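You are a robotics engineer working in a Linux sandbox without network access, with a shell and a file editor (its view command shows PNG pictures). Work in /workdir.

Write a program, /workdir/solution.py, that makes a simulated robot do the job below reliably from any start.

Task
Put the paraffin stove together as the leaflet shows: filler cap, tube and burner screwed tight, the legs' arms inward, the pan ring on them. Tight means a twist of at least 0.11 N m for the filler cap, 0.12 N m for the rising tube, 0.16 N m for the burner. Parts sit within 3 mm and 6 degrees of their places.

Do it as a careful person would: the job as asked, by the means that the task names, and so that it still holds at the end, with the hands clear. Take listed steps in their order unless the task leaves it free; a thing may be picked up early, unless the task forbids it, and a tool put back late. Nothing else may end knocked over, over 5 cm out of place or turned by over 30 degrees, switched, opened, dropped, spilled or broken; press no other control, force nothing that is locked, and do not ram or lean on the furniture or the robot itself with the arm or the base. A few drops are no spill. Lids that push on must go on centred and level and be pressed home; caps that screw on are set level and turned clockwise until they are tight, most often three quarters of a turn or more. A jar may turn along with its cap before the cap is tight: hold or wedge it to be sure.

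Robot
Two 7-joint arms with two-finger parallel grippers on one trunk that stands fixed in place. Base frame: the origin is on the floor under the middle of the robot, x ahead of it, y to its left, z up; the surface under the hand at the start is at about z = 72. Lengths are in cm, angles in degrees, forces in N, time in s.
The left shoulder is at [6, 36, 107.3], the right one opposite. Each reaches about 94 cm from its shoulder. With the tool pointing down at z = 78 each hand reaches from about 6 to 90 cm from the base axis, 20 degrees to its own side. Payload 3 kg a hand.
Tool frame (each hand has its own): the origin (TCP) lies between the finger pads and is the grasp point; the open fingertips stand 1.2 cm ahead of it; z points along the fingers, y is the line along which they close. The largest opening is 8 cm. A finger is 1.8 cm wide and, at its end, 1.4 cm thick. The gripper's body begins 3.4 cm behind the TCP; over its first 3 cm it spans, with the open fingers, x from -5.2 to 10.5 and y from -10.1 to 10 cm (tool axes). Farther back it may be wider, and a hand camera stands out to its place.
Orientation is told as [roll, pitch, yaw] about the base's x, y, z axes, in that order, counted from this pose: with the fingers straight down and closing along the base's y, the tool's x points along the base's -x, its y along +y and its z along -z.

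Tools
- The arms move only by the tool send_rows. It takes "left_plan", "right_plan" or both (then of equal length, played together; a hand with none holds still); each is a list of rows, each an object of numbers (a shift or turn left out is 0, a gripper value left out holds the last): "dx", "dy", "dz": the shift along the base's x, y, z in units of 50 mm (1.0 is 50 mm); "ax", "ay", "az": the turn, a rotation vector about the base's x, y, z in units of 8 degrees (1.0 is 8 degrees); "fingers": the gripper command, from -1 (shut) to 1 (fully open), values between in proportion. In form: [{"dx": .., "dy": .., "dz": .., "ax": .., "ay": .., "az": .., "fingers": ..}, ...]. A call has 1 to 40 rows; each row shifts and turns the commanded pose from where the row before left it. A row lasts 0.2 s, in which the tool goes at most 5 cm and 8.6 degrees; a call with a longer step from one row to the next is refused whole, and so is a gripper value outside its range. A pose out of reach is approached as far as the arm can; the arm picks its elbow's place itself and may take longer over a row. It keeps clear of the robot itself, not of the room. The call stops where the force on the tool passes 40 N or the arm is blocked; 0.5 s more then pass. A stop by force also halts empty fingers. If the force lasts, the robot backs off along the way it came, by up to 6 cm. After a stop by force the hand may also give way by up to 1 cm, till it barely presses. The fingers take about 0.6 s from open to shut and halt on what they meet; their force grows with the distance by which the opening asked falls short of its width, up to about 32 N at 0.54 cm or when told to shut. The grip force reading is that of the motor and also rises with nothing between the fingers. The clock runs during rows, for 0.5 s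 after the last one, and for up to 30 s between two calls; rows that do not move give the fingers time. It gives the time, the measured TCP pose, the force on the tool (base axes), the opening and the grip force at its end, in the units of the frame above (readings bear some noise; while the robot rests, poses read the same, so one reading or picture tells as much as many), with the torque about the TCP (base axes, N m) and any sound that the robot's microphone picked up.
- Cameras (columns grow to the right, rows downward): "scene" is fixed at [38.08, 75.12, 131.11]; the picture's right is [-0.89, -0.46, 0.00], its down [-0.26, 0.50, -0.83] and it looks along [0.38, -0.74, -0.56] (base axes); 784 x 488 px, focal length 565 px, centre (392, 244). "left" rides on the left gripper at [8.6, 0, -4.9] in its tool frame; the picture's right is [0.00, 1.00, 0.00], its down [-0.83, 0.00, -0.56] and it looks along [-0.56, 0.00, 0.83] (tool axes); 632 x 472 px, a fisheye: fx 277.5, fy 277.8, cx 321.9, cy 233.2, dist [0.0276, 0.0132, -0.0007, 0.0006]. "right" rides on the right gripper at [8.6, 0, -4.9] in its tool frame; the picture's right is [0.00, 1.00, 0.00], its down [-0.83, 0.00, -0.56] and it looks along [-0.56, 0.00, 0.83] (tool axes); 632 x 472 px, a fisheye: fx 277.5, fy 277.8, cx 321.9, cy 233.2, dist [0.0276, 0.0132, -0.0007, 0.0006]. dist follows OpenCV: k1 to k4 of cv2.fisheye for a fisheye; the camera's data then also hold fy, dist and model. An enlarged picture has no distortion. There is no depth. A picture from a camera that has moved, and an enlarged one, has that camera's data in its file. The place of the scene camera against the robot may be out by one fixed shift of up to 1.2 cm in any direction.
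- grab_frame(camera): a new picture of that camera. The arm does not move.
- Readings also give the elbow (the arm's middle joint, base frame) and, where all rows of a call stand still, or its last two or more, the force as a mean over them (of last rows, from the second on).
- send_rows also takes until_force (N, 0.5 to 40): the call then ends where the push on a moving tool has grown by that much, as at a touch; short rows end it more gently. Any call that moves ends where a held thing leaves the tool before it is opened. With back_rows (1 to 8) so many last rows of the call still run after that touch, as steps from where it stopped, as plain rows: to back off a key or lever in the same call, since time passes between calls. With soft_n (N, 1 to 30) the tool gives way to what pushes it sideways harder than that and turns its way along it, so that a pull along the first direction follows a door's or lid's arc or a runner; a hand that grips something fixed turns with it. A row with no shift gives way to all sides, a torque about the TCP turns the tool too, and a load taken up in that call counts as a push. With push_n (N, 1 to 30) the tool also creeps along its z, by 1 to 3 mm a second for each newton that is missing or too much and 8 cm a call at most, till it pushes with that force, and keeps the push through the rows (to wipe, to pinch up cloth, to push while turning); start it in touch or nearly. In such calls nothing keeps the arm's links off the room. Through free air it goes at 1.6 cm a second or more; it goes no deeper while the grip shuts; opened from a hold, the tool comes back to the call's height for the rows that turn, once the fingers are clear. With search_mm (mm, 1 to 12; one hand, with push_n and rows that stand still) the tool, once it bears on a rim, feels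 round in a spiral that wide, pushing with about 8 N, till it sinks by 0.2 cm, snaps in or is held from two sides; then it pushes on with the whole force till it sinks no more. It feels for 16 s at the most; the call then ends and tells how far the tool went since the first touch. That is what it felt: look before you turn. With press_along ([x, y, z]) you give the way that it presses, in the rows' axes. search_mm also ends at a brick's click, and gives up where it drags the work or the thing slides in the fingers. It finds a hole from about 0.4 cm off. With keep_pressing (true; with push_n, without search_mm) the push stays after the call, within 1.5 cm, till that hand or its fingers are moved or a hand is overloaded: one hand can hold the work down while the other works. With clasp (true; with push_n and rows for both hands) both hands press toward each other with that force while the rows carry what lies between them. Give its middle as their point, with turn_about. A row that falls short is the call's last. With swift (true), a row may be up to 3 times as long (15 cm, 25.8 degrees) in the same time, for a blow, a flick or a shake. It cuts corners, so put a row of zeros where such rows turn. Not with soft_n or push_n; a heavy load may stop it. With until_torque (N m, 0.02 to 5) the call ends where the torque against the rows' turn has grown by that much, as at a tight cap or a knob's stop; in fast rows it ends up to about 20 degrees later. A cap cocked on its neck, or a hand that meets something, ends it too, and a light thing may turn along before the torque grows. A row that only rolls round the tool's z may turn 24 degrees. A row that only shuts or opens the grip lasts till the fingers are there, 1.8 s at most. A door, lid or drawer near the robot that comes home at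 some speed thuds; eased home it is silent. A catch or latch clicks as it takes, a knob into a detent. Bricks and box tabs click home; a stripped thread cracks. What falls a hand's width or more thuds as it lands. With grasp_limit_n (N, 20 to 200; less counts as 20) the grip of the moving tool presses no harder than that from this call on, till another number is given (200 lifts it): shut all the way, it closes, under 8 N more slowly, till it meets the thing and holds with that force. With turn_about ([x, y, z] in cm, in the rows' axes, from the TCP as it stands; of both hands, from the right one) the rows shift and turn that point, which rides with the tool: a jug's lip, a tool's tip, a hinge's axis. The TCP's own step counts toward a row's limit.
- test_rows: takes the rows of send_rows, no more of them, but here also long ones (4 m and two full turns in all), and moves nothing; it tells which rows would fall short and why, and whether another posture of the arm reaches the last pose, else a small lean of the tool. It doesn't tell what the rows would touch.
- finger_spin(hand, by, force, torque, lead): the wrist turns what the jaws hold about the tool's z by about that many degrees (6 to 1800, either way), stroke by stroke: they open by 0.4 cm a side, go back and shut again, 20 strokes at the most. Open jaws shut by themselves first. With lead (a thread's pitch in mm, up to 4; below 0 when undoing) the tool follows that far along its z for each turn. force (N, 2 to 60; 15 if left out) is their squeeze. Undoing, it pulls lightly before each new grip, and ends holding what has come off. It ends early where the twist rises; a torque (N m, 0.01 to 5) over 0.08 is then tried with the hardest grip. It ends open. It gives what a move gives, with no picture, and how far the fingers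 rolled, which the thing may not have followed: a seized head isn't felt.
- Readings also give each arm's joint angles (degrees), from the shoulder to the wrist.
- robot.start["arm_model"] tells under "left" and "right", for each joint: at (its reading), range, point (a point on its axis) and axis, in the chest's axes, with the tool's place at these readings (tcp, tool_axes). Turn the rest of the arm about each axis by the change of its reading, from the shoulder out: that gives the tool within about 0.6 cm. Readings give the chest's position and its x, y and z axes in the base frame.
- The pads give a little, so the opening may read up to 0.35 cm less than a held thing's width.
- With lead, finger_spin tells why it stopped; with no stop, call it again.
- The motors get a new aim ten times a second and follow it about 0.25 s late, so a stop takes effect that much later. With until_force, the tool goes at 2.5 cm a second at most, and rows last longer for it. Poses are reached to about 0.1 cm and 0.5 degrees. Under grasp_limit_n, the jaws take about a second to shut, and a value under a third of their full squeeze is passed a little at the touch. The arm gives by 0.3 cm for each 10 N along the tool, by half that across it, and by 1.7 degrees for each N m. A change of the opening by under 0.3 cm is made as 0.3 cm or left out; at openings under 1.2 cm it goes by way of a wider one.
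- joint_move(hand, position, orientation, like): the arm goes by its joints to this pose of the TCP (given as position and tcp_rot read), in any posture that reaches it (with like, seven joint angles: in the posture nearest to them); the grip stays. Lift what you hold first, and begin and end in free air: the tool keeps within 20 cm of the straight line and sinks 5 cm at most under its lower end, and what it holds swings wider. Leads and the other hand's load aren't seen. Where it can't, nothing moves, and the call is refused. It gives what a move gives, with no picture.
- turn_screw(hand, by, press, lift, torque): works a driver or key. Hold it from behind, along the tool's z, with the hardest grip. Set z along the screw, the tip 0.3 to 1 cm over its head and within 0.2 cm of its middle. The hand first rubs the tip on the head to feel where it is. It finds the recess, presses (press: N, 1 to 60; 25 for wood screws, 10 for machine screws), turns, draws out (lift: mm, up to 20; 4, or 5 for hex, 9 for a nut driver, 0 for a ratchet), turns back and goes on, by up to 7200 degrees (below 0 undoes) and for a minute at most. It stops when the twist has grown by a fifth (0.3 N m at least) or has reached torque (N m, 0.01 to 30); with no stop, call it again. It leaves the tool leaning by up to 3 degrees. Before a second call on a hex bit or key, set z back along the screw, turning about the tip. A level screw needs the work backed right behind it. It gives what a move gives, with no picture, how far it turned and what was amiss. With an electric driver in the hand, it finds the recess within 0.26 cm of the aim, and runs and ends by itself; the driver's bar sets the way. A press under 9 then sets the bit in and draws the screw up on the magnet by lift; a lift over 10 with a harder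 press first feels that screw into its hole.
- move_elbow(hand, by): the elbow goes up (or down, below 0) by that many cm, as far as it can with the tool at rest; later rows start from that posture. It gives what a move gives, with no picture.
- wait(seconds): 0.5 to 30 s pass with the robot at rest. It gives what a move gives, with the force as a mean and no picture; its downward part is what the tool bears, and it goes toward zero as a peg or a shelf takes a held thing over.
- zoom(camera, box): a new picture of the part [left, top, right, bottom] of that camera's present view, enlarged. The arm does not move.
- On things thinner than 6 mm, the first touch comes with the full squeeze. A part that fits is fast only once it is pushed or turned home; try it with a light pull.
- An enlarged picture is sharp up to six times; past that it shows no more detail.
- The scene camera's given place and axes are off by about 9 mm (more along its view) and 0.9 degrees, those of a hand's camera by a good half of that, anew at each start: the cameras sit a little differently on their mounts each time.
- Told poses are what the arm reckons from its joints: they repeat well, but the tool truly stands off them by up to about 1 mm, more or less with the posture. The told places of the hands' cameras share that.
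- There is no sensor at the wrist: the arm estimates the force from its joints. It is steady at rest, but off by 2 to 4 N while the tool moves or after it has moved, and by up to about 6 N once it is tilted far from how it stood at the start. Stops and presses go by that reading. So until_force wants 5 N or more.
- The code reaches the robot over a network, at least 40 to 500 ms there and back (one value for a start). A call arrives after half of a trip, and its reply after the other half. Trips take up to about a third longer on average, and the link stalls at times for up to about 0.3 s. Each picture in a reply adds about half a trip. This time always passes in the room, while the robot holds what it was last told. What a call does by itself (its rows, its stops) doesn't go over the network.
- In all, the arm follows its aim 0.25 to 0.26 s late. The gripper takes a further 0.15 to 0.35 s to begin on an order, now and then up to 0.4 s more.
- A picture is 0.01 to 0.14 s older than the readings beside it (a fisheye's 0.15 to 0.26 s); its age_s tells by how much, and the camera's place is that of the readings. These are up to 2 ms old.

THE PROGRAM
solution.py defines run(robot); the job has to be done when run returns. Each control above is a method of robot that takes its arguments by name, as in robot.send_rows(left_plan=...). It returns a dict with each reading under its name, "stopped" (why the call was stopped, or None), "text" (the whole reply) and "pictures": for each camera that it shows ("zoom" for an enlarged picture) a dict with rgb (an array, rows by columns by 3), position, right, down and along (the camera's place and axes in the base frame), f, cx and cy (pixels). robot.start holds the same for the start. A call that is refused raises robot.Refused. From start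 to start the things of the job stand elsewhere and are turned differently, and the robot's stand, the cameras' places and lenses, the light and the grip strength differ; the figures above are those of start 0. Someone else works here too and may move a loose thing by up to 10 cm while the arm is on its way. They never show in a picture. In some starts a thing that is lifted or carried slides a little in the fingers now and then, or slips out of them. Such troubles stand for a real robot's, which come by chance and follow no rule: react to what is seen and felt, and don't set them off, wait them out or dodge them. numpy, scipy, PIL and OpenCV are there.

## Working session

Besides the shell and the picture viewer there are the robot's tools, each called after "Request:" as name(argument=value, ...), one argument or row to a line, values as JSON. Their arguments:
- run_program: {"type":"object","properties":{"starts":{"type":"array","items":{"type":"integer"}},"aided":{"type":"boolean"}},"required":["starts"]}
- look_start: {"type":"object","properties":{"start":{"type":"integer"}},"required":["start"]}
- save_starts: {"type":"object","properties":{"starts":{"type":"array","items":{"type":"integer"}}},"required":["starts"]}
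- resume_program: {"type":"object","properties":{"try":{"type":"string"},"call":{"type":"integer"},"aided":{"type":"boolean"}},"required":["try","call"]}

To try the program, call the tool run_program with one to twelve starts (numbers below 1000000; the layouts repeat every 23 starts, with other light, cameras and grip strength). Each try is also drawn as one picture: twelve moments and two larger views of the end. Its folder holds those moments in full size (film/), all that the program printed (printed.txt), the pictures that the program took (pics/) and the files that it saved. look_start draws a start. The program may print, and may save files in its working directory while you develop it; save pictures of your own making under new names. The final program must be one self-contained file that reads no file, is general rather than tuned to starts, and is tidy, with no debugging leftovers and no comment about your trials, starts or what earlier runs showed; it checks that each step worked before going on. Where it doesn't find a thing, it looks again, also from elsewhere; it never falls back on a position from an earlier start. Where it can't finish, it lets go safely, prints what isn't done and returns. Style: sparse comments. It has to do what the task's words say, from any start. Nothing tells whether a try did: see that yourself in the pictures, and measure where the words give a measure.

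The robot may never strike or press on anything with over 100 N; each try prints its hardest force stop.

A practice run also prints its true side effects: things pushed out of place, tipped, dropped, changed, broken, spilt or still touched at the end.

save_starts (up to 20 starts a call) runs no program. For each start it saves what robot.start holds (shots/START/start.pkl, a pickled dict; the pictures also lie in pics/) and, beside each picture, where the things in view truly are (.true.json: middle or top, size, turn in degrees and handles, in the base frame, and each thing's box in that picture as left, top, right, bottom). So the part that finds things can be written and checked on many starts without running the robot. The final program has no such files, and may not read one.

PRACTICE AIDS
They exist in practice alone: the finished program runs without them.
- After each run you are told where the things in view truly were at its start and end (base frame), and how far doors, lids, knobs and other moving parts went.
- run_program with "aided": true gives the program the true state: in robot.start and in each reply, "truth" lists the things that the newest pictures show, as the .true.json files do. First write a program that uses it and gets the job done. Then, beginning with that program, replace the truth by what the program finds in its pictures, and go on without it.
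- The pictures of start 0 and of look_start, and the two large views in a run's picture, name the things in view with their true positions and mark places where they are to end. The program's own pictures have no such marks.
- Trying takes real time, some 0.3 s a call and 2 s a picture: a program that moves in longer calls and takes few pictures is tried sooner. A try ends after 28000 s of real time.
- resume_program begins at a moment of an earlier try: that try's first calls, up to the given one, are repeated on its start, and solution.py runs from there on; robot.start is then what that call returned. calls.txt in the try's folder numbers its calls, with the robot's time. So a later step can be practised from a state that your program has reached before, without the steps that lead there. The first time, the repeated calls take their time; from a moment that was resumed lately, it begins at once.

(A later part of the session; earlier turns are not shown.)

```bash
cd /workdir/dev; cat p6_bench.py
```

```text
# ---------------------------------------------------------------- what is known of the table

THINGS = ("tank", "holder") + ORDER
PARKED = {"left": pose((40, 40, 104), DOWN), "right": pose((40, -40, 104), DOWN)}
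OUTLOOKS = [[(76, 33, 74, 0), (76, 3, 74, -12), (76, -28, 74, 0)],
            [(72, 44, 70, 20), (72, 18, 66, -25), (72, -12, 66, 25), (72, -38, 70, -20)],
            [(80, 26, 62, 25), (66, 26, 84, 0), (66, 0, 84, -20), (80, -4, 62, 30), (66, -24, 84, 0)]]
SURE = collections.defaultdict(lambda: 0.6, {"tank": 0.52, "holder": 0.5, "pan ring": 0.5})
LEG_TOP = np.array([-1.2, 0, 15.0])
THREAD = {"filler cap": 0.45, "rising tube": 0.5, "burner": 0.5}


class Trouble(Exception):
    """A step didn't go as planned; it may be tried again."""


def extent(name):
    return min(norm(MESHES[name].V - middle(name), axis=1).max(), 8.5)


def aligned(name, goal, T):
    """The goal, turned about its axis to match T where the thing is round."""
    M = inv(goal) @ T
    return goal if name in LEGS else goal @ flat(0, 0, 0, heading((M[0, 0] + M[1, 1], M[1, 0] - M[0, 1])))


def alike(name, A, B):
    """Whether a thing takes up the same space at two poses, each of which may be None."""
    if A is B or A is None or B is None:
        return A is B
    return cKDTree(apply(A, MESHES[name].cloud)).query(apply(B, MESHES[name].cloud))[0].max() < 0.8


def in_place(name, T, goal):
    off = inv(goal) @ T
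    if name in LEGS:
        return norm(off[:2, 3]) < 0.55 and abs(off[2, 3]) < 0.35 and norm(rotvec(off)) < 12
    return norm(off[:2, 3]) < 0.25 and abs(off[2, 3]) < 0.22 and angle(off[:3, 2], EZ) < 6


def fit_standing_leg(T, views, blockers):
    """Fits a leg that stands in a slot, where it may lean a few degrees any way."""
    mesh, pivot, ticks = MESHES[LEGS[0]], apply(T, (0, 0, 1.3)), np.arange(-4.5, 4.6, 0.25)
    leans = np.array(list(itertools.product(ticks, ticks[6:-6], [0]))) @ T[:3, :3].T
    probe = Probe(mesh.near(LEG_TOP, 5), T, views[0], 0, blockers)
    if len(probe.P) < 12:
        return T, 0.0
    uv, width = views[0].project(pivot + (probe.P - pivot) @ rot(-leans)), max(1.0, 0.04 * views[0].scale(apply(T, LEG_TOP)))
    step = norm(views[0].sample(uv + width * probe.normal) - views[0].sample(uv - width * probe.normal), axis=-1)
    match = (step ** 2 / (step ** 2 + 150)).mean(1).reshape(len(ticks), -1)
    peaks = np.flatnonzero(match == ndimage.maximum_filter(match, 3))
    return max((fit(mesh, turned(T, pivot, leans[k]), views, (0.1, 0.1, 0.06, 1, 1, 2), blockers)
                for k in sorted(peaks, key=lambda k: -match.flat[k])[:5]), key=second)


class Bench:
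    def __init__(self, robot):
        readings = dict(robot.start)
        self.arms = {side: Arm(robot, side, readings) for side in SHOULDERS}
        self.loose, self.mounted, self.held = {}, {}, None
        self.bare = np.zeros(GRID.shape[:2], bool)
        self.leaflet = 0.0, flat(92, 0, TABLE)
        self.lost_at, self.upset, self.rounds = [], set(), 0

    def poses(self):
        known = dict(self.loose)
        if "tank" in known:
            known.update({name: known["tank"] @ T for name, T in self.mounted.items()})
        return known

    def missing(self):
        return [name for name in THINGS if name not in self.loose and name not in self.mounted
                and not (self.held and self.held.name == name)]

    def forget(self, name):
        for leg in LEGS:
            if name == "holder" and self.in_holder(leg):
                del self.loose[leg]
        if name in self.loose:
            self.lost_at.append(self.loose.pop(name)[:2, 3])

    def lose(self, name, T):
        """Notes that a part may have fallen from the pose T."""
        self.upset.add(name)
        self.lost_at.append(T[:2, 3])

    def in_holder(self, name):
        return name in LEGS and name in self.loose and "holder" in self.loose and self.loose[name][2, 2] > 0.95 and any(
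            norm(apply(self.loose["holder"], S[:3, 3]) - self.loose[name][:3, 3]) < 1 for S in SLOTS)

    def free_slots(self):
        slots = [self.loose["holder"] @ S for S in SLOTS if "holder" in self.loose]
        return [S for S in slots if all(norm(S[:3, 3] - self.loose[leg][:3, 3]) > 1.5 for leg in LEGS if leg in self.loose)]

    def slot_poses(self):
        return [S @ flat(0, 0, 0, turn) for S in self.free_slots() for turn in (0, 180)]

    def seats(self, name):
        tank = self.loose["tank"]
        if name not in LEGS:
            return [tank @ pose(SEATS[name])]
        return [tank @ S for S in SOCKETS
                if all(norm((S - self.mounted[leg])[:2, 3]) > 2 for leg in LEGS if leg in self.mounted)]

    def resting_seats(self, name):
        """Where a part comes to rest when it is set on the stove."""
        return [shifted(S, EZ * THREAD.get(name, 0)) for S in self.seats(name)]

    def room(self, *without):
        board = np.array([(0.55 * h, y, h) for h in range(0, 28) for y in range(-70, 50)], float)
        return Room(np.concatenate([apply(self.leaflet[1], board)] + [
            apply(T, MESHES[name].cloud) for name, T in self.poses().items() if name not in without]))

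    def blockers(self, arm, name, table=True):
        faces = [arm.blockers()]
        if self.held and self.held.name != name:
            faces.append(MESHES[self.held.name].faces_at(self.held.T))
        return faces + [MESHES[other].faces_at(T) for other, T in self.poses().items() if table and other != name]

    def region(self):
        """The cells of the grid where the stove's things may be."""
        return (GRID[..., 1] > -52) & ((apply(inv(self.leaflet[1]), GRID)[..., 0] < -1.5) | (self.leaflet[0] < 0.3))

    def margin(self):
        """For each cell of the grid, how far it lies inside the usable part of the table."""
        labels, _ = ndimage.label(ndimage.binary_opening(self.bare, iterations=3))
        top = np.argwhere(labels == np.bincount(labels[labels > 0]).argmax())
        inside = cv2.fillConvexPoly(np.zeros(labels.shape, np.uint8), cv2.convexHull(np.int32(top[:, ::-1])), 1) > 0
        return ndimage.distance_transform_edt(inside & self.region()) * CELL

    # moving about

    def way(self, arm, goal, opening, lowest):
        """Two corners that take the hand up, across and down to the goal, as low as is safe."""
        room, boxes, start = self.room(), hand_boxes(opening), arm.aim
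        base = max(start[2, 3], goal[2, 3], lowest)
        for level in base + np.arange(0, 25, 1.5):
            A, B = (shifted(T, EZ * (level - T[2, 3])) for T in (start, goal))
            if all(self.passes(room, arm, T, boxes) for T in arm.between(A, B, 1.5, 10)):
                return A, B
        raise Trouble("there is no clear way")

    def passes(self, room, arm, T, boxes):
        if min(gaps.min() for gaps in room.gaps(arm.side, T, boxes)) < 0.9:
            return False
        if not self.held or self.held.arm is not arm:
            return True
        load = apply(T @ self.held.H, MESHES[self.held.name].cloud[::3])
        return load[:, 2].min() > TABLE + 0.9 and room.tree.query(load, distance_upper_bound=1.0)[0].min() > 0.9

    def park(self, arm):
        if norm(arm.aim[:3, 3] - PARKED[arm.side][:3, 3]) > 2:
            self.move(arm, PARKED[arm.side], 8, TABLE + 24)

    def make_room(self, arm):
        self.park(next(other for other in self.arms.values() if other is not arm))

    def reaches(self, arm, *targets):
        self.make_room(arm)
        return arm.can_reach(*targets)

    def travel(self, arm, goal, opening=None, lowest=0.0):
        self.make_room(arm)
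        self.move(arm, goal, opening, lowest)

    def move(self, arm, goal, opening, lowest):
        A, B = self.way(arm, goal, max(arm.opening, opening or 0), lowest)
        stopped = arm.go(A, step=2.5) if norm(A - arm.aim) > 0.1 else None
        C = shifted(goal, EZ * (np.clip(TABLE + 21, goal[2, 3], B[2, 3]) - goal[2, 3]))
        stopped = stopped or arm.go(B, C, opening=opening, step=3)
        stopped = stopped or (arm.go(goal, step=1.5, until_force=15) if C[2, 3] > goal[2, 3] + 0.01 else None)
        off = inv(goal) @ arm.T
        if stopped or norm(off[:3, 3]) > 0.8 or norm(rotvec(off)) > 3:
            self.lost_at.append(arm.T[:2, 3])
            raise Trouble(stopped or f"the {arm.side} hand fell short")

    # looking

    def inspect(self, arm, name, T, spread, search=0.6):
        """Looks closely at a thing near the pose T; returns its pose and how well that matches."""
        blockers = self.blockers(arm, name)
        if name in LEGS and T[2, 2] > 0.95:
            return fit_standing_leg(T, [arm.look(apply(T, LEG_TOP), 3.8), arm.look(apply(T, (0, 0, 4.5)), 3)], blockers)
        view = arm.look(apply(T, middle(name)), extent(name) + 0.4 + search)
        return fit(MESHES[name], T, [view], spread, blockers, search)

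    def survey(self, wanted=THINGS):
        """Looks where things were lost and then all over the table, each time from other places, till they are found."""
        def absent():
            return [name for name in self.missing() if name in wanted]

        for place in self.lost_at[-3:]:
            for azimuth in (0, 35, -35):
                if absent():
                    self.scan(place, 74, azimuth)
        self.lost_at.clear()
        for _ in OUTLOOKS:
            if not absent():
                return
            for x, y, elevation, azimuth in OUTLOOKS[self.rounds % len(OUTLOOKS)]:
                if absent() or not self.rounds:
                    self.scan((x, y), elevation, azimuth)
            self.rounds += 1
            self.upset.update(absent())
        if absent():
            raise Trouble("not found: " + ", ".join(absent()))

    def scan(self, place, elevation=74, azimuth=0, arm=None):
        """Checks the known things in a wide picture and looks for the others. Tells whether anything has changed."""
        point = np.array([*np.clip(place, (66, -40), (80, 44)), TABLE])
        arm = self.held.arm if self.held else arm or self.arms["left" if point[1] > -2 else "right"]
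        outlooks = [view_pose(point, 42, lower, azimuth) for lower in range(elevation, 40, -3)]
        outlooks = [T for T in outlooks if wrist(arm.side, T[:3, 3], T[:3, 2])[0] < 69]
        if not outlooks:
            return False
        self.travel(arm, outlooks[0], None if self.held else 8, TABLE + 24)
        seen, before = Overview(arm.look(point, 26), np.concatenate(self.blockers(arm, None, False))), dict(self.loose)
        self.bare |= seen.bare_table()
        if self.leaflet[0] < 0.6:
            self.leaflet = max(self.leaflet, seen.leaflet_foot(), key=first)
        seen.cover(self.poses())
        for name, T in before.items():
            on_table = apply(T, MESHES[name].V)[:, 2].min() < TABLE + 0.5
            if name in self.loose and on_table and seen.share_seen(name, T) > (0.5 if name == "tank" else 0.7):
                rating, _, there = seen.refit(name, T)
                if rating < 0.22 or norm(apply(there, middle(name)) - apply(T, middle(name))) > 0.45:
                    self.forget(name)
        for group in (["tank"], ["holder"], ["pan ring"], SMALL, LEGS):
            seen.cover(self.poses())
            self.identify(arm, seen, [name for name in group if name in self.missing()])
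            if group == ["holder"]:
                self.check_slots(arm, seen)
                self.check_seats(arm, seen)
        if not self.missing():
            self.lost_at.clear()
        return not all(alike(name, self.loose.get(name), before.get(name)) for name in THINGS)

    def identify(self, arm, seen, names):
        names = names[:1] if names and names[0] in LEGS else names
        guesses = [g for name in names for g in seen.guesses(name, name in self.upset, self.region()) if g[0] > 0.25]
        guesses.sort(key=first, reverse=True)
        while guesses:
            centre = apply(guesses[0][2], middle(guesses[0][1]))
            close = [norm((apply(T, middle(name)) - centre)[:2]) < 2.5 for _, name, T in guesses]
            rivals = list(itertools.compress(guesses, close))[:8]
            if names == ["tank"]:
                rivals = [(0, "tank", rivals[0][2] @ flat(0, 0, 0, turn)) for turn in (0, 120, 240)]
            view, rated = arm.look(centre, max(extent(name) for _, name, _ in rivals) + 1.2), []
            for _, name, T in rivals:
                tilt = 0 if abs(T[2, 2]) > 0.9 or name in LEGS else 3
                riders = [MESHES[part].faces_at(T @ S) for part, S in self.mounted.items() if name == "tank"]
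                T, score = fit(MESHES[name], T, [view], (0.3, 0.3, 0.02 + tilt / 50, tilt, tilt, 8), seen.blockers(name) + riders, 0.4)
                rated.append((score * (1 + seen.contrast(name, T)), score, name, T))
            _, score, name, T = max(rated, key=first)
            if score > SURE[name]:
                self.loose[name] = T
                seen.cover(self.poses())
            guesses = [g for g, c in zip(guesses, close) if not c and g[1] not in self.loose]

    def check_slots(self, arm, seen):
        """Looks for missing legs in the holder."""
        for S in self.free_slots():
            names = [name for name in LEGS if name in self.missing()]
            if names and seen.view.inside(seen.view.project(apply(S, LEG_TOP)), 30):
                view = arm.look(apply(S, middle(names[0])), 8.5)
                T, score = max((fit_standing_leg(S @ flat(0, 0, 0, turn), [view], seen.blockers(names[0]))
                                for turn in (0, 180)), key=second)
                if score > SURE[names[0]]:
                    self.loose[names[0]] = T
                    seen.cover(self.poses())

    def check_seats(self, arm, seen):
        """Looks whether the part that was lost has come to sit on the stove."""
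        due = next((name for name in ORDER if name not in self.mounted), None)
        for name in LEGS if due in LEGS else [due]:
            for seat in self.resting_seats(name) if name in self.upset and "tank" in self.loose else ():
                if name in self.missing() and seen.view.inside(seen.view.project(seat[:3, 3]), 60):
                    self.find_on(arm, name, seat, "tank", 0.72)

    def find_on(self, arm, name, seat, base, sure):
        """Looks for a part at a seat and notes how it sits there; False if it isn't seen."""
        T, score = self.inspect(arm, name, seat, (0.15, 0.15, 0.06, 2, 2, 6 if name in SCREWED[:2] else 0), 0.4)
        if score >= sure and base == "tank" and in_place(name, T, seat):
            self.mounted[name] = inv(self.loose["tank"]) @ (T if name in LEGS else aligned(name, seat, T))
        elif score >= sure:
            self.loose[name] = T
        return score >= sure
```

```bash
cd /workdir/dev; cat p7_hands.py
```

```text
# ---------------------------------------------------------------- taking and placing

ENTRY = {"filler cap": 0.45, "rising tube": 0.5, "spirit cup": 1.3, "burner": 0.5, "inner cap": 0.8, "outer cap": 1.3,
         "pan ring": 0.8, **dict.fromkeys(LEGS, 3.0)}
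RECEIVER = {"spirit cup": "rising tube", "burner": "rising tube", "inner cap": "burner", "outer cap": "burner"}
NUDGES = ((0, 0), (0, 0), (0.16, 0), (-0.16, 0), (0, 0.14), (0, -0.14))


class Held:
    """A thing in a hand. H is its pose in the tool's frame; base is what it goes on, or None for the table."""

    def __init__(self, arm, name, T, goal=None, base=None):
        self.arm, self.name, self.H, self.width = arm, name, inv(arm.T) @ T, arm.opening
        self.goal, self.base, self.tries, self.lifted = goal, base, 0, False

    @property
    def T(self):
        return self.arm.T @ self.H


def slips(name, H, up):
    """Poses into which a thing may have slid or sagged from the pose H in the fingers."""
    if name == "pan ring":
        pivot = min(apply(H, MESHES[name].cloud), key=norm)
        return [turned(H, pivot, unit(np.cross(up, H[:3, 3])) * sag + EY * turn)
                for sag in range(-3, 19, 3) for turn in (0, 6, -6, 12, -12)]
    drops, turns = ((0, 0.6, 1.2, 1.8), (0, 5, -5, 12, -12)) if name in LEGS else ((0, 0.5), (0, 7, -7, 15, -15, 25, -25))
    return [turned(shifted(H, -up * drop), np.zeros(3), EY * turn) for drop in drops for turn in turns]


def fit_held_leg(H, views, blockers):
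    """Fits a leg in the fingers. Its foot is taken to be the first clear edge on the way down its middle."""
    mesh, view = MESHES[LEGS[0]], views[0]
    H = fit(mesh.near(LEG_TOP, 13), H, views, (0.03, 0.08, 0.03, 1.5, 0.1, 1), blockers)[0]
    H = max((fit(mesh.near(LEG_TOP, 3), shifted(H, H[:3, :3] @ d), views[1:], (0.3, 0.02, 0.3, 0, 1, 0), blockers, search)
             for d, search in (((0, 0, 0), 0), ((0, 0, 0), 0.4), ((0, 0, 0.35), 0), ((0, 0, -0.35), 0))), key=second)[0]
    x, y, _ = apply(inv(H), view.eye)
    face = np.array([0.5 * np.sign(x), 0, 0] if abs(x) > abs(y) else [0, 0.2 * np.sign(y), 0])
    line = apply(H, face + np.outer(np.arange(4, -4, -0.02), EZ))
    colour = view.sample(view.project(line[:, None] + np.outer((-0.07, 0, 0.07), EY))).mean(1)
    colour = np.log(colour + 8)
    colour = ndimage.gaussian_filter1d(colour - 0.7 * colour.mean(1, keepdims=True), 1, axis=0)
    slope = norm(colour[4:] - colour[:-4], axis=1)
    ends = np.flatnonzero((slope > 0.11) & (slope == ndimage.maximum_filter1d(slope, 9)))
    if len(ends):
        foot, ray = apply(H, face), unit(line[ends[0] + 2] - view.eye)
        seen = view.eye + np.outer(np.arange(5, 35, 0.01), ray)
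        H = swung(H, np.zeros(3), foot, seen[abs(norm(seen, axis=1) - norm(foot)).argmin()])
    return fit(mesh, H, views, (0.03, 0.05, 0.03, 1, 0.1, 1), blockers)


class Hands(Bench):
    def choose(self, name, goals, tilts=TILTS):
        for plan in plans(name, self.loose[name], goals, self.room(name), tilts)[:14]:
            arm, pick, place = self.arms[plan.side], plan.start @ plan.grip, plan.goal @ plan.grip
            level = max(pick[2, 3], place[2, 3]) + 5
            if self.reaches(arm, shifted(pick, -BACK_OFF * pick[:3, 2]), pick,
                            *(shifted(T, EZ * (level - T[2, 3])) for T in (pick, place)), place):
                return plan
        return None

    def take(self, name, plan, base=None):
        """Grips the thing as planned; False if anything turns out to have been moved."""
        arm, pick = self.arms[plan.side], plan.start @ plan.grip
        if self.scan(apply(plan.start, middle(name))[:2], arm=arm) or self.missing():
            return False
        self.travel(arm, shifted(pick, -BACK_OFF * pick[:3, 2]), min(plan.width + 1.6, 8), TABLE + 22)
        T, score = self.locate(arm, name, plan.start, pick[:3, 3])
        if score < SURE[name] or norm(apply(T, plan.grip[:3, 3]) - pick[:3, 3]) > 1.0:
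            self.forget(name)
            return False
        self.loose[name] = T = min(spins(name, T), key=lambda S: norm(rotvec(inv(S) @ plan.start)))
        pick = T @ raised(name, plan.grip, T)
        stopped = arm.go(shifted(pick, -2.5 * pick[:3, 2]), step=1.5, until_force=12) or arm.go(pick, step=0.4, until_force=10)
        if stopped and norm(arm.T[:3, 3] - pick[:3, 3]) > 0.25:
            self.withdraw(arm)
            self.forget(name)
            raise Trouble(f"the fingers met something beside the {name}")
        if not stopped:
            arm.settle(pick)
        if name in LEGS and T[2, 2] < 0.5:
            arm.go(shifted(arm.aim, -0.4 * EZ), step=0.1, until_force=6)
            arm.go(shifted(arm.aim, 0.05 * EZ))
        arm.grip(0, grasp_limit_n=200)
        if not -0.4 < arm.opening - plan.width < 0.25:
            self.release(arm)
            self.forget(name)
            raise Trouble(f"the fingers missed the {name}")
        self.held = Held(arm, name, T, plan.goal, base)
        self.held.H[1, 3] -= apply(self.held.H, plan.grip[:3, 3])[1]
        if name != "tank":
            del self.loose[name]
        return True

    def locate(self, arm, name, T, spot):
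        """The exact pose of a loose thing, seen from just above the spot where it is to be gripped."""
        if name == "tank":
            view = arm.look((spot + T[:3, 3]) / 2 + EZ, 7)
            return fit(MESHES[name], T, [view], (0.3, 0.3, 0.06, 0, 0, 2), self.blockers(arm, name), 0.5)
        if name in LEGS and T[2, 2] < 0.95:
            return fit(MESHES[name], T, [arm.look(spot, 7)], (0.3, 0.3, 0.04, 0, 0, 2), self.blockers(arm, name), 0.5)
        tilt = 0 if abs(T[2, 2]) > 0.999 else 3
        return self.inspect(arm, name, T, (0.4, 0.4, 0.06, tilt, tilt, 6 if tilt or name in SCREWED[:2] else 0))

    def withdraw(self, arm):
        arm.go(shifted(arm.aim, -BACK_OFF * arm.aim[:3, 2]), step=1.5)

    def release(self, arm):
        arm.grip(min(arm.opening + LET_GO, 8))
        if self.held and self.held.arm is arm:
            self.held = None
        self.withdraw(arm)

    def free_fingers(self):
        """Opens a hand that was left gripping something that it isn't carrying."""
        for arm in self.arms.values():
            if arm.opening > 0.2 and arm.squeeze > 10 and not (self.held and self.held.arm is arm):
                self.release(arm)

    def check_hold(self):
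        held = self.held
        if held and (held.arm.opening < held.width - min(0.7, held.width / 2) or held.arm.squeeze < 5):
            self.held = None
            self.lose(held.name, held.T)
            raise Trouble(f"the {held.name} slipped out of the fingers")

    def measure(self):
        """Sees how the held thing sits in the fingers."""
        self.check_hold()
        held, arm, name = self.held, self.held.arm, self.held.name
        mesh, to_tool = MESHES[name], inv(arm.T)
        blockers = [apply(to_tool, faces) for faces in self.blockers(arm, name)]

        def views(*balls):
            return [View(arm.look(apply(held.T, point), radius).picture, arm.mount) for point, radius in balls]

        def refit(H, spread, search):
            return fit_held_leg(H, seen, blockers) if name in LEGS else fit(mesh, H, seen, spread, blockers, search)

        seen = views(((0, 0, 1.5), 3.5), (LEG_TOP, 3.8)) if name in LEGS else views((middle(name), extent(name) + 0.8))
        H, score = refit(held.H, (0.15, 0.08, 0.12, 1, 2, 1), 0.3)
        if score < (0.88 if name in LEGS else 0.78):
            H, score = max([(H, score + 0.02)] + [refit(S, (0.3, 0.1, 0.3, 3, 4, 3), 0.5 * (name != "pan ring"))
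                                                  for S in slips(name, held.H, to_tool[:3, 2])], key=second)
        if score < SURE[name]:
            raise Trouble(f"the {name} can't be made out in the fingers")
        held.H = H

    def sight(self, arm, goal, base, part=None):
        """Looks at the spot that takes a part; returns the goal as it is seen now, or None if its base has gone."""
        for name, radius in ((part or base, 3.2), (base, 9)):
            T, spot = self.poses()[name], goal[:3, 3] + EZ * (2.3 if goal[2, 3] < TABLE + 4 else -0.5)
            if radius > 5:
                spot = apply(T, middle(name))
            found, score = fit(MESHES[name].near(apply(inv(T), spot), radius + 0.5), T, [arm.look(spot, radius + 0.5)],
                               (0.3, 0.3, 0.06, 0, 0, 0.3 if radius < 5 else 1.5), self.blockers(arm, name), 0.45)
            if score > (0.55 if radius < 5 else 0.45):
                change = found @ inv(T)
                self.loose[base] = change @ self.loose[base]
                return change @ goal
        self.forget(base)
        return None

    def lift(self):
        """Raises the gripped thing. A leg is first set upright, so that it doesn't jam in its slot."""
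        held, arm, T = self.held, self.held.arm, self.held.T
        start, height = arm.aim, 4 if held.name == "pan ring" else 1.5
        slot = next((S for S in self.free_slots() if held.name in LEGS and norm((S - T)[:3, 3]) < 1 and T[2, 2] > 0.95), None)
        if held.name in LEGS and T[2, 2] > 0.95:
            pivot = apply(T, (0, 0, 1.3))
            start, height = swung(start, pivot, pivot + T[:3, 2], pivot + EZ), 3.6
        stopped = arm.go(start, shifted(start, EZ * height), step=0.5)
        if stopped or (slot is not None and self.sight(arm, slot, "holder") is None):
            self.check_hold()
            arm.go(start, step=0.2, until_force=6)
            self.release(arm)
            self.lose(held.name, held.T)
            raise Trouble(f"the {held.name} didn't come away cleanly")
        held.lifted = True
        if held.name == "pan ring":
            self.measure()

    def carry(self, goal, height):
        self.travel(self.held.arm, shifted(goal, EZ * height) @ inv(self.held.H))

    def lower(self, goal):
        """Lowers the held thing straight onto the goal; returns by how much it stays above it."""
        held, arm, gap = self.held, self.held.arm, np.inf
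        for limit in (6, 8, 10):
            stopped = arm.go(shifted(arm.aim, -EZ * (held.T[2, 3] - goal[2, 3] + 0.15)), step=0.12, until_force=limit)
            self.check_hold()
            before, gap = gap, held.T[2, 3] - goal[2, 3]
            if not stopped or gap < 0.1 or gap > before - 0.05:
                break
        return gap

    def suitable(self, goals):
        """The pose, of those that are as good as the goals, that suits the present grip best."""
        held, room = self.held, self.room()
        arm, boxes, rated = held.arm, hand_boxes(held.width + LET_GO, BACK_OFF), []
        for goal in goals:
            upright = held.name not in LEGS and abs(goal[2, 2]) > 0.99
            for S in spins(held.name, aligned(held.name, goal, held.T)) if upright else [aligned(held.name, goal, T) for T in spins(held.name, goal)]:
                tool = shifted(S, EZ * 0.15) @ inv(held.H)
                change = norm(rotvec(inv(held.goal) @ S)) / 30 + norm((held.goal - S)[:3, 3]) / 5
                rated.append((room.cost(arm.side, tool, boxes) + change, S, tool))
        for cost, S, tool in sorted(rated, key=first)[:6]:
            if cost < np.inf and arm.can_reach(shifted(tool, EZ * 5), tool):
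                return S
        return None

    def set_down(self, goal):
        name, arm = self.held.name, self.held.arm
        self.carry(goal, 1.2)
        self.measure()
        goal = aligned(name, goal, self.held.T)
        arm.go(shifted(goal, EZ * 0.5) @ inv(self.held.H), step=0.5, turn=4)
        self.lower(goal)
        T = pose((*self.held.T[:2, 3], goal[2, 3]), goal[:3, :3])
        self.release(arm)
        self.loose[name], score = self.locate(arm, name, T, T[:3, 3])
        if score < SURE[name]:
            self.forget(name)

    def insert(self, goal):
        held, arm, name, base = self.held, self.held.arm, self.held.name, self.held.base
        self.carry(goal, ENTRY[name] + 1.5)
        goal = self.sight(arm, goal, base, RECEIVER.get(name))
        if goal is None:
            raise Trouble(f"the {base} isn't where it was")
        planned = goal @ inv(held.H)
        self.measure()
        goal = aligned(name, goal, held.T)
        if norm(rotvec(inv(planned) @ goal @ inv(held.H))) > 8:
            raise Trouble(f"the {name} has turned in the fingers")
        across = unit(arm.T[:3, 1] * (1, 1, 0))
        nudge = np.array(NUDGES[(held.tries - 1) % len(NUDGES)]) @ [np.cross(across, EZ), across]
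        above = shifted(goal, nudge + EZ * (ENTRY[name] + 0.4)) @ inv(held.H)
        arm.go(shifted(above, EZ * 0.6), above, step=0.4, turn=3)
        arm.settle(above)
        gap = self.lower(goal)
        if gap > (0.7 if name in LEGS else 0.25):
            arm.go(shifted(above, EZ), step=0.6)
            raise Trouble(f"the {name} didn't go home")
        self.release(arm)
        if not self.find_on(arm, name, goal, base, SURE[name] - 0.05):
            self.lose(name, goal)
            raise Trouble(f"the {name} isn't where it was put")

    def deliver(self):
        """Tries once to put the held thing where it is to go; after many tries, puts it aside."""
        held = self.held
        held.tries += 1
        if not held.lifted:
            self.lift()
        if self.lost_at and not self.missing():
            self.scan(self.lost_at.pop())
        self.survey([held.base or "tank"])
        if held.base == "tank":
            goals = self.resting_seats(held.name)
        elif held.base == "holder":
            goals = self.slot_poses()
        elif held.tries == 1:
            goals = [held.goal]
        else:
            turns = [R for posture in postures(held.name, True) for R in posture[::2]]
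            goals = [resting(held.name, R, *spot) for spot in self.spots(held.name) for R in turns]
        goal = self.suitable(goals) if held.tries <= len(NUDGES) + 1 else None
        if goal is not None:
            held.goal = goal
            return self.insert(goal) if held.base else self.set_down(goal)
        if held.base is None and held.tries > 1:
            raise Trouble(f"there is no place for the {held.name}")
        held.base, held.tries = "holder" if held.name in LEGS and held.base == "tank" else None, 1

    def spots(self, name, shun=None):
        """Free places on the table for a thing, the handiest first."""
        P, radius = GRID[::4, ::4], min(extent(name), 6.5)
        others = np.concatenate([apply(T, MESHES[other].cloud) for other, T in self.poses().items() if other != name]
                                + ([] if shun is None else [shun]))
        gap, tall = (cKDTree(cloud[:, :2]).query(P[..., :2])[0] for cloud in (others, others[others[:, 2] > TABLE + 4.5]))
        here = (self.held.T if self.held else self.loose[name])[:3, 3]
        reach = np.minimum(*(strain(side, P) + strain(side, self.loose["tank"][:3, 3]) for side in SHOULDERS))
        cost = norm(P - here, axis=-1) / 10 + reach + np.maximum(5.5 + radius - gap, 0) + np.maximum(11.5 - tall, 0) / 4
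        cost[(gap < radius + 2.5) | (self.margin()[::4, ::4] < radius + 3)] = np.inf
        for _ in range(6):
            best = np.unravel_index(cost.argmin(), cost.shape)
            if cost[best] < np.inf:
                yield P[best][:2]
            cost[norm(P - P[best], axis=-1) < 5] = np.inf

    def stopovers(self, name, shun):
        """Resting poses from which a thing can be put in its place, with their bases, the best first."""
        room, seats, here, rated = self.room(name), self.resting_seats(name), self.loose[name], []
        fallen, side = here[2, 2] < 0.7, rot(EX * 90 * np.sign(here[2, 1])) if name in LEGS else LYING
        turns = [rot(EZ * turn) @ side for turn in range(0, 360, 30) if abs(here[2, 2]) < 0.7]
        if name in LEGS:
            for S in self.slot_poses():
                onward = plans(name, S, seats, room)
                if onward or fallen:
                    rated.append((onward[0].cost - 20 if onward else -10, S, "holder"))
            seats = seats + self.slot_poses()
        elif here[2, 2] < -0.7:
            turns.append(UPSIDE_DOWN)
        elif name != "rising tube" or not fallen:
            turns.append(np.eye(3))
        for (rank, spot), R in itertools.product(enumerate(self.spots(name, shun)), turns):
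            T = resting(name, R, *spot)
            onward = plans(name, T, seats, room, STEEP if R[2, 2] > 0.7 else SLANTED)
            if onward or shun is not None:
                rated.append((rank / 2 + (onward[0].cost if onward else 30), T, None))
        return sorted(rated, key=first)[:30]

    def shift(self, name, shun=None):
        """Starts to put a thing where, and how, it is easier to take. False if there is no way to."""
        here = self.loose[name]
        for _, T, base in self.stopovers(name, shun) if plans(name, here, [here], self.room(name)) else ():
            plan = self.choose(name, [T])
            if plan:
                self.take(name, plan, base)
                return True
        return False
```

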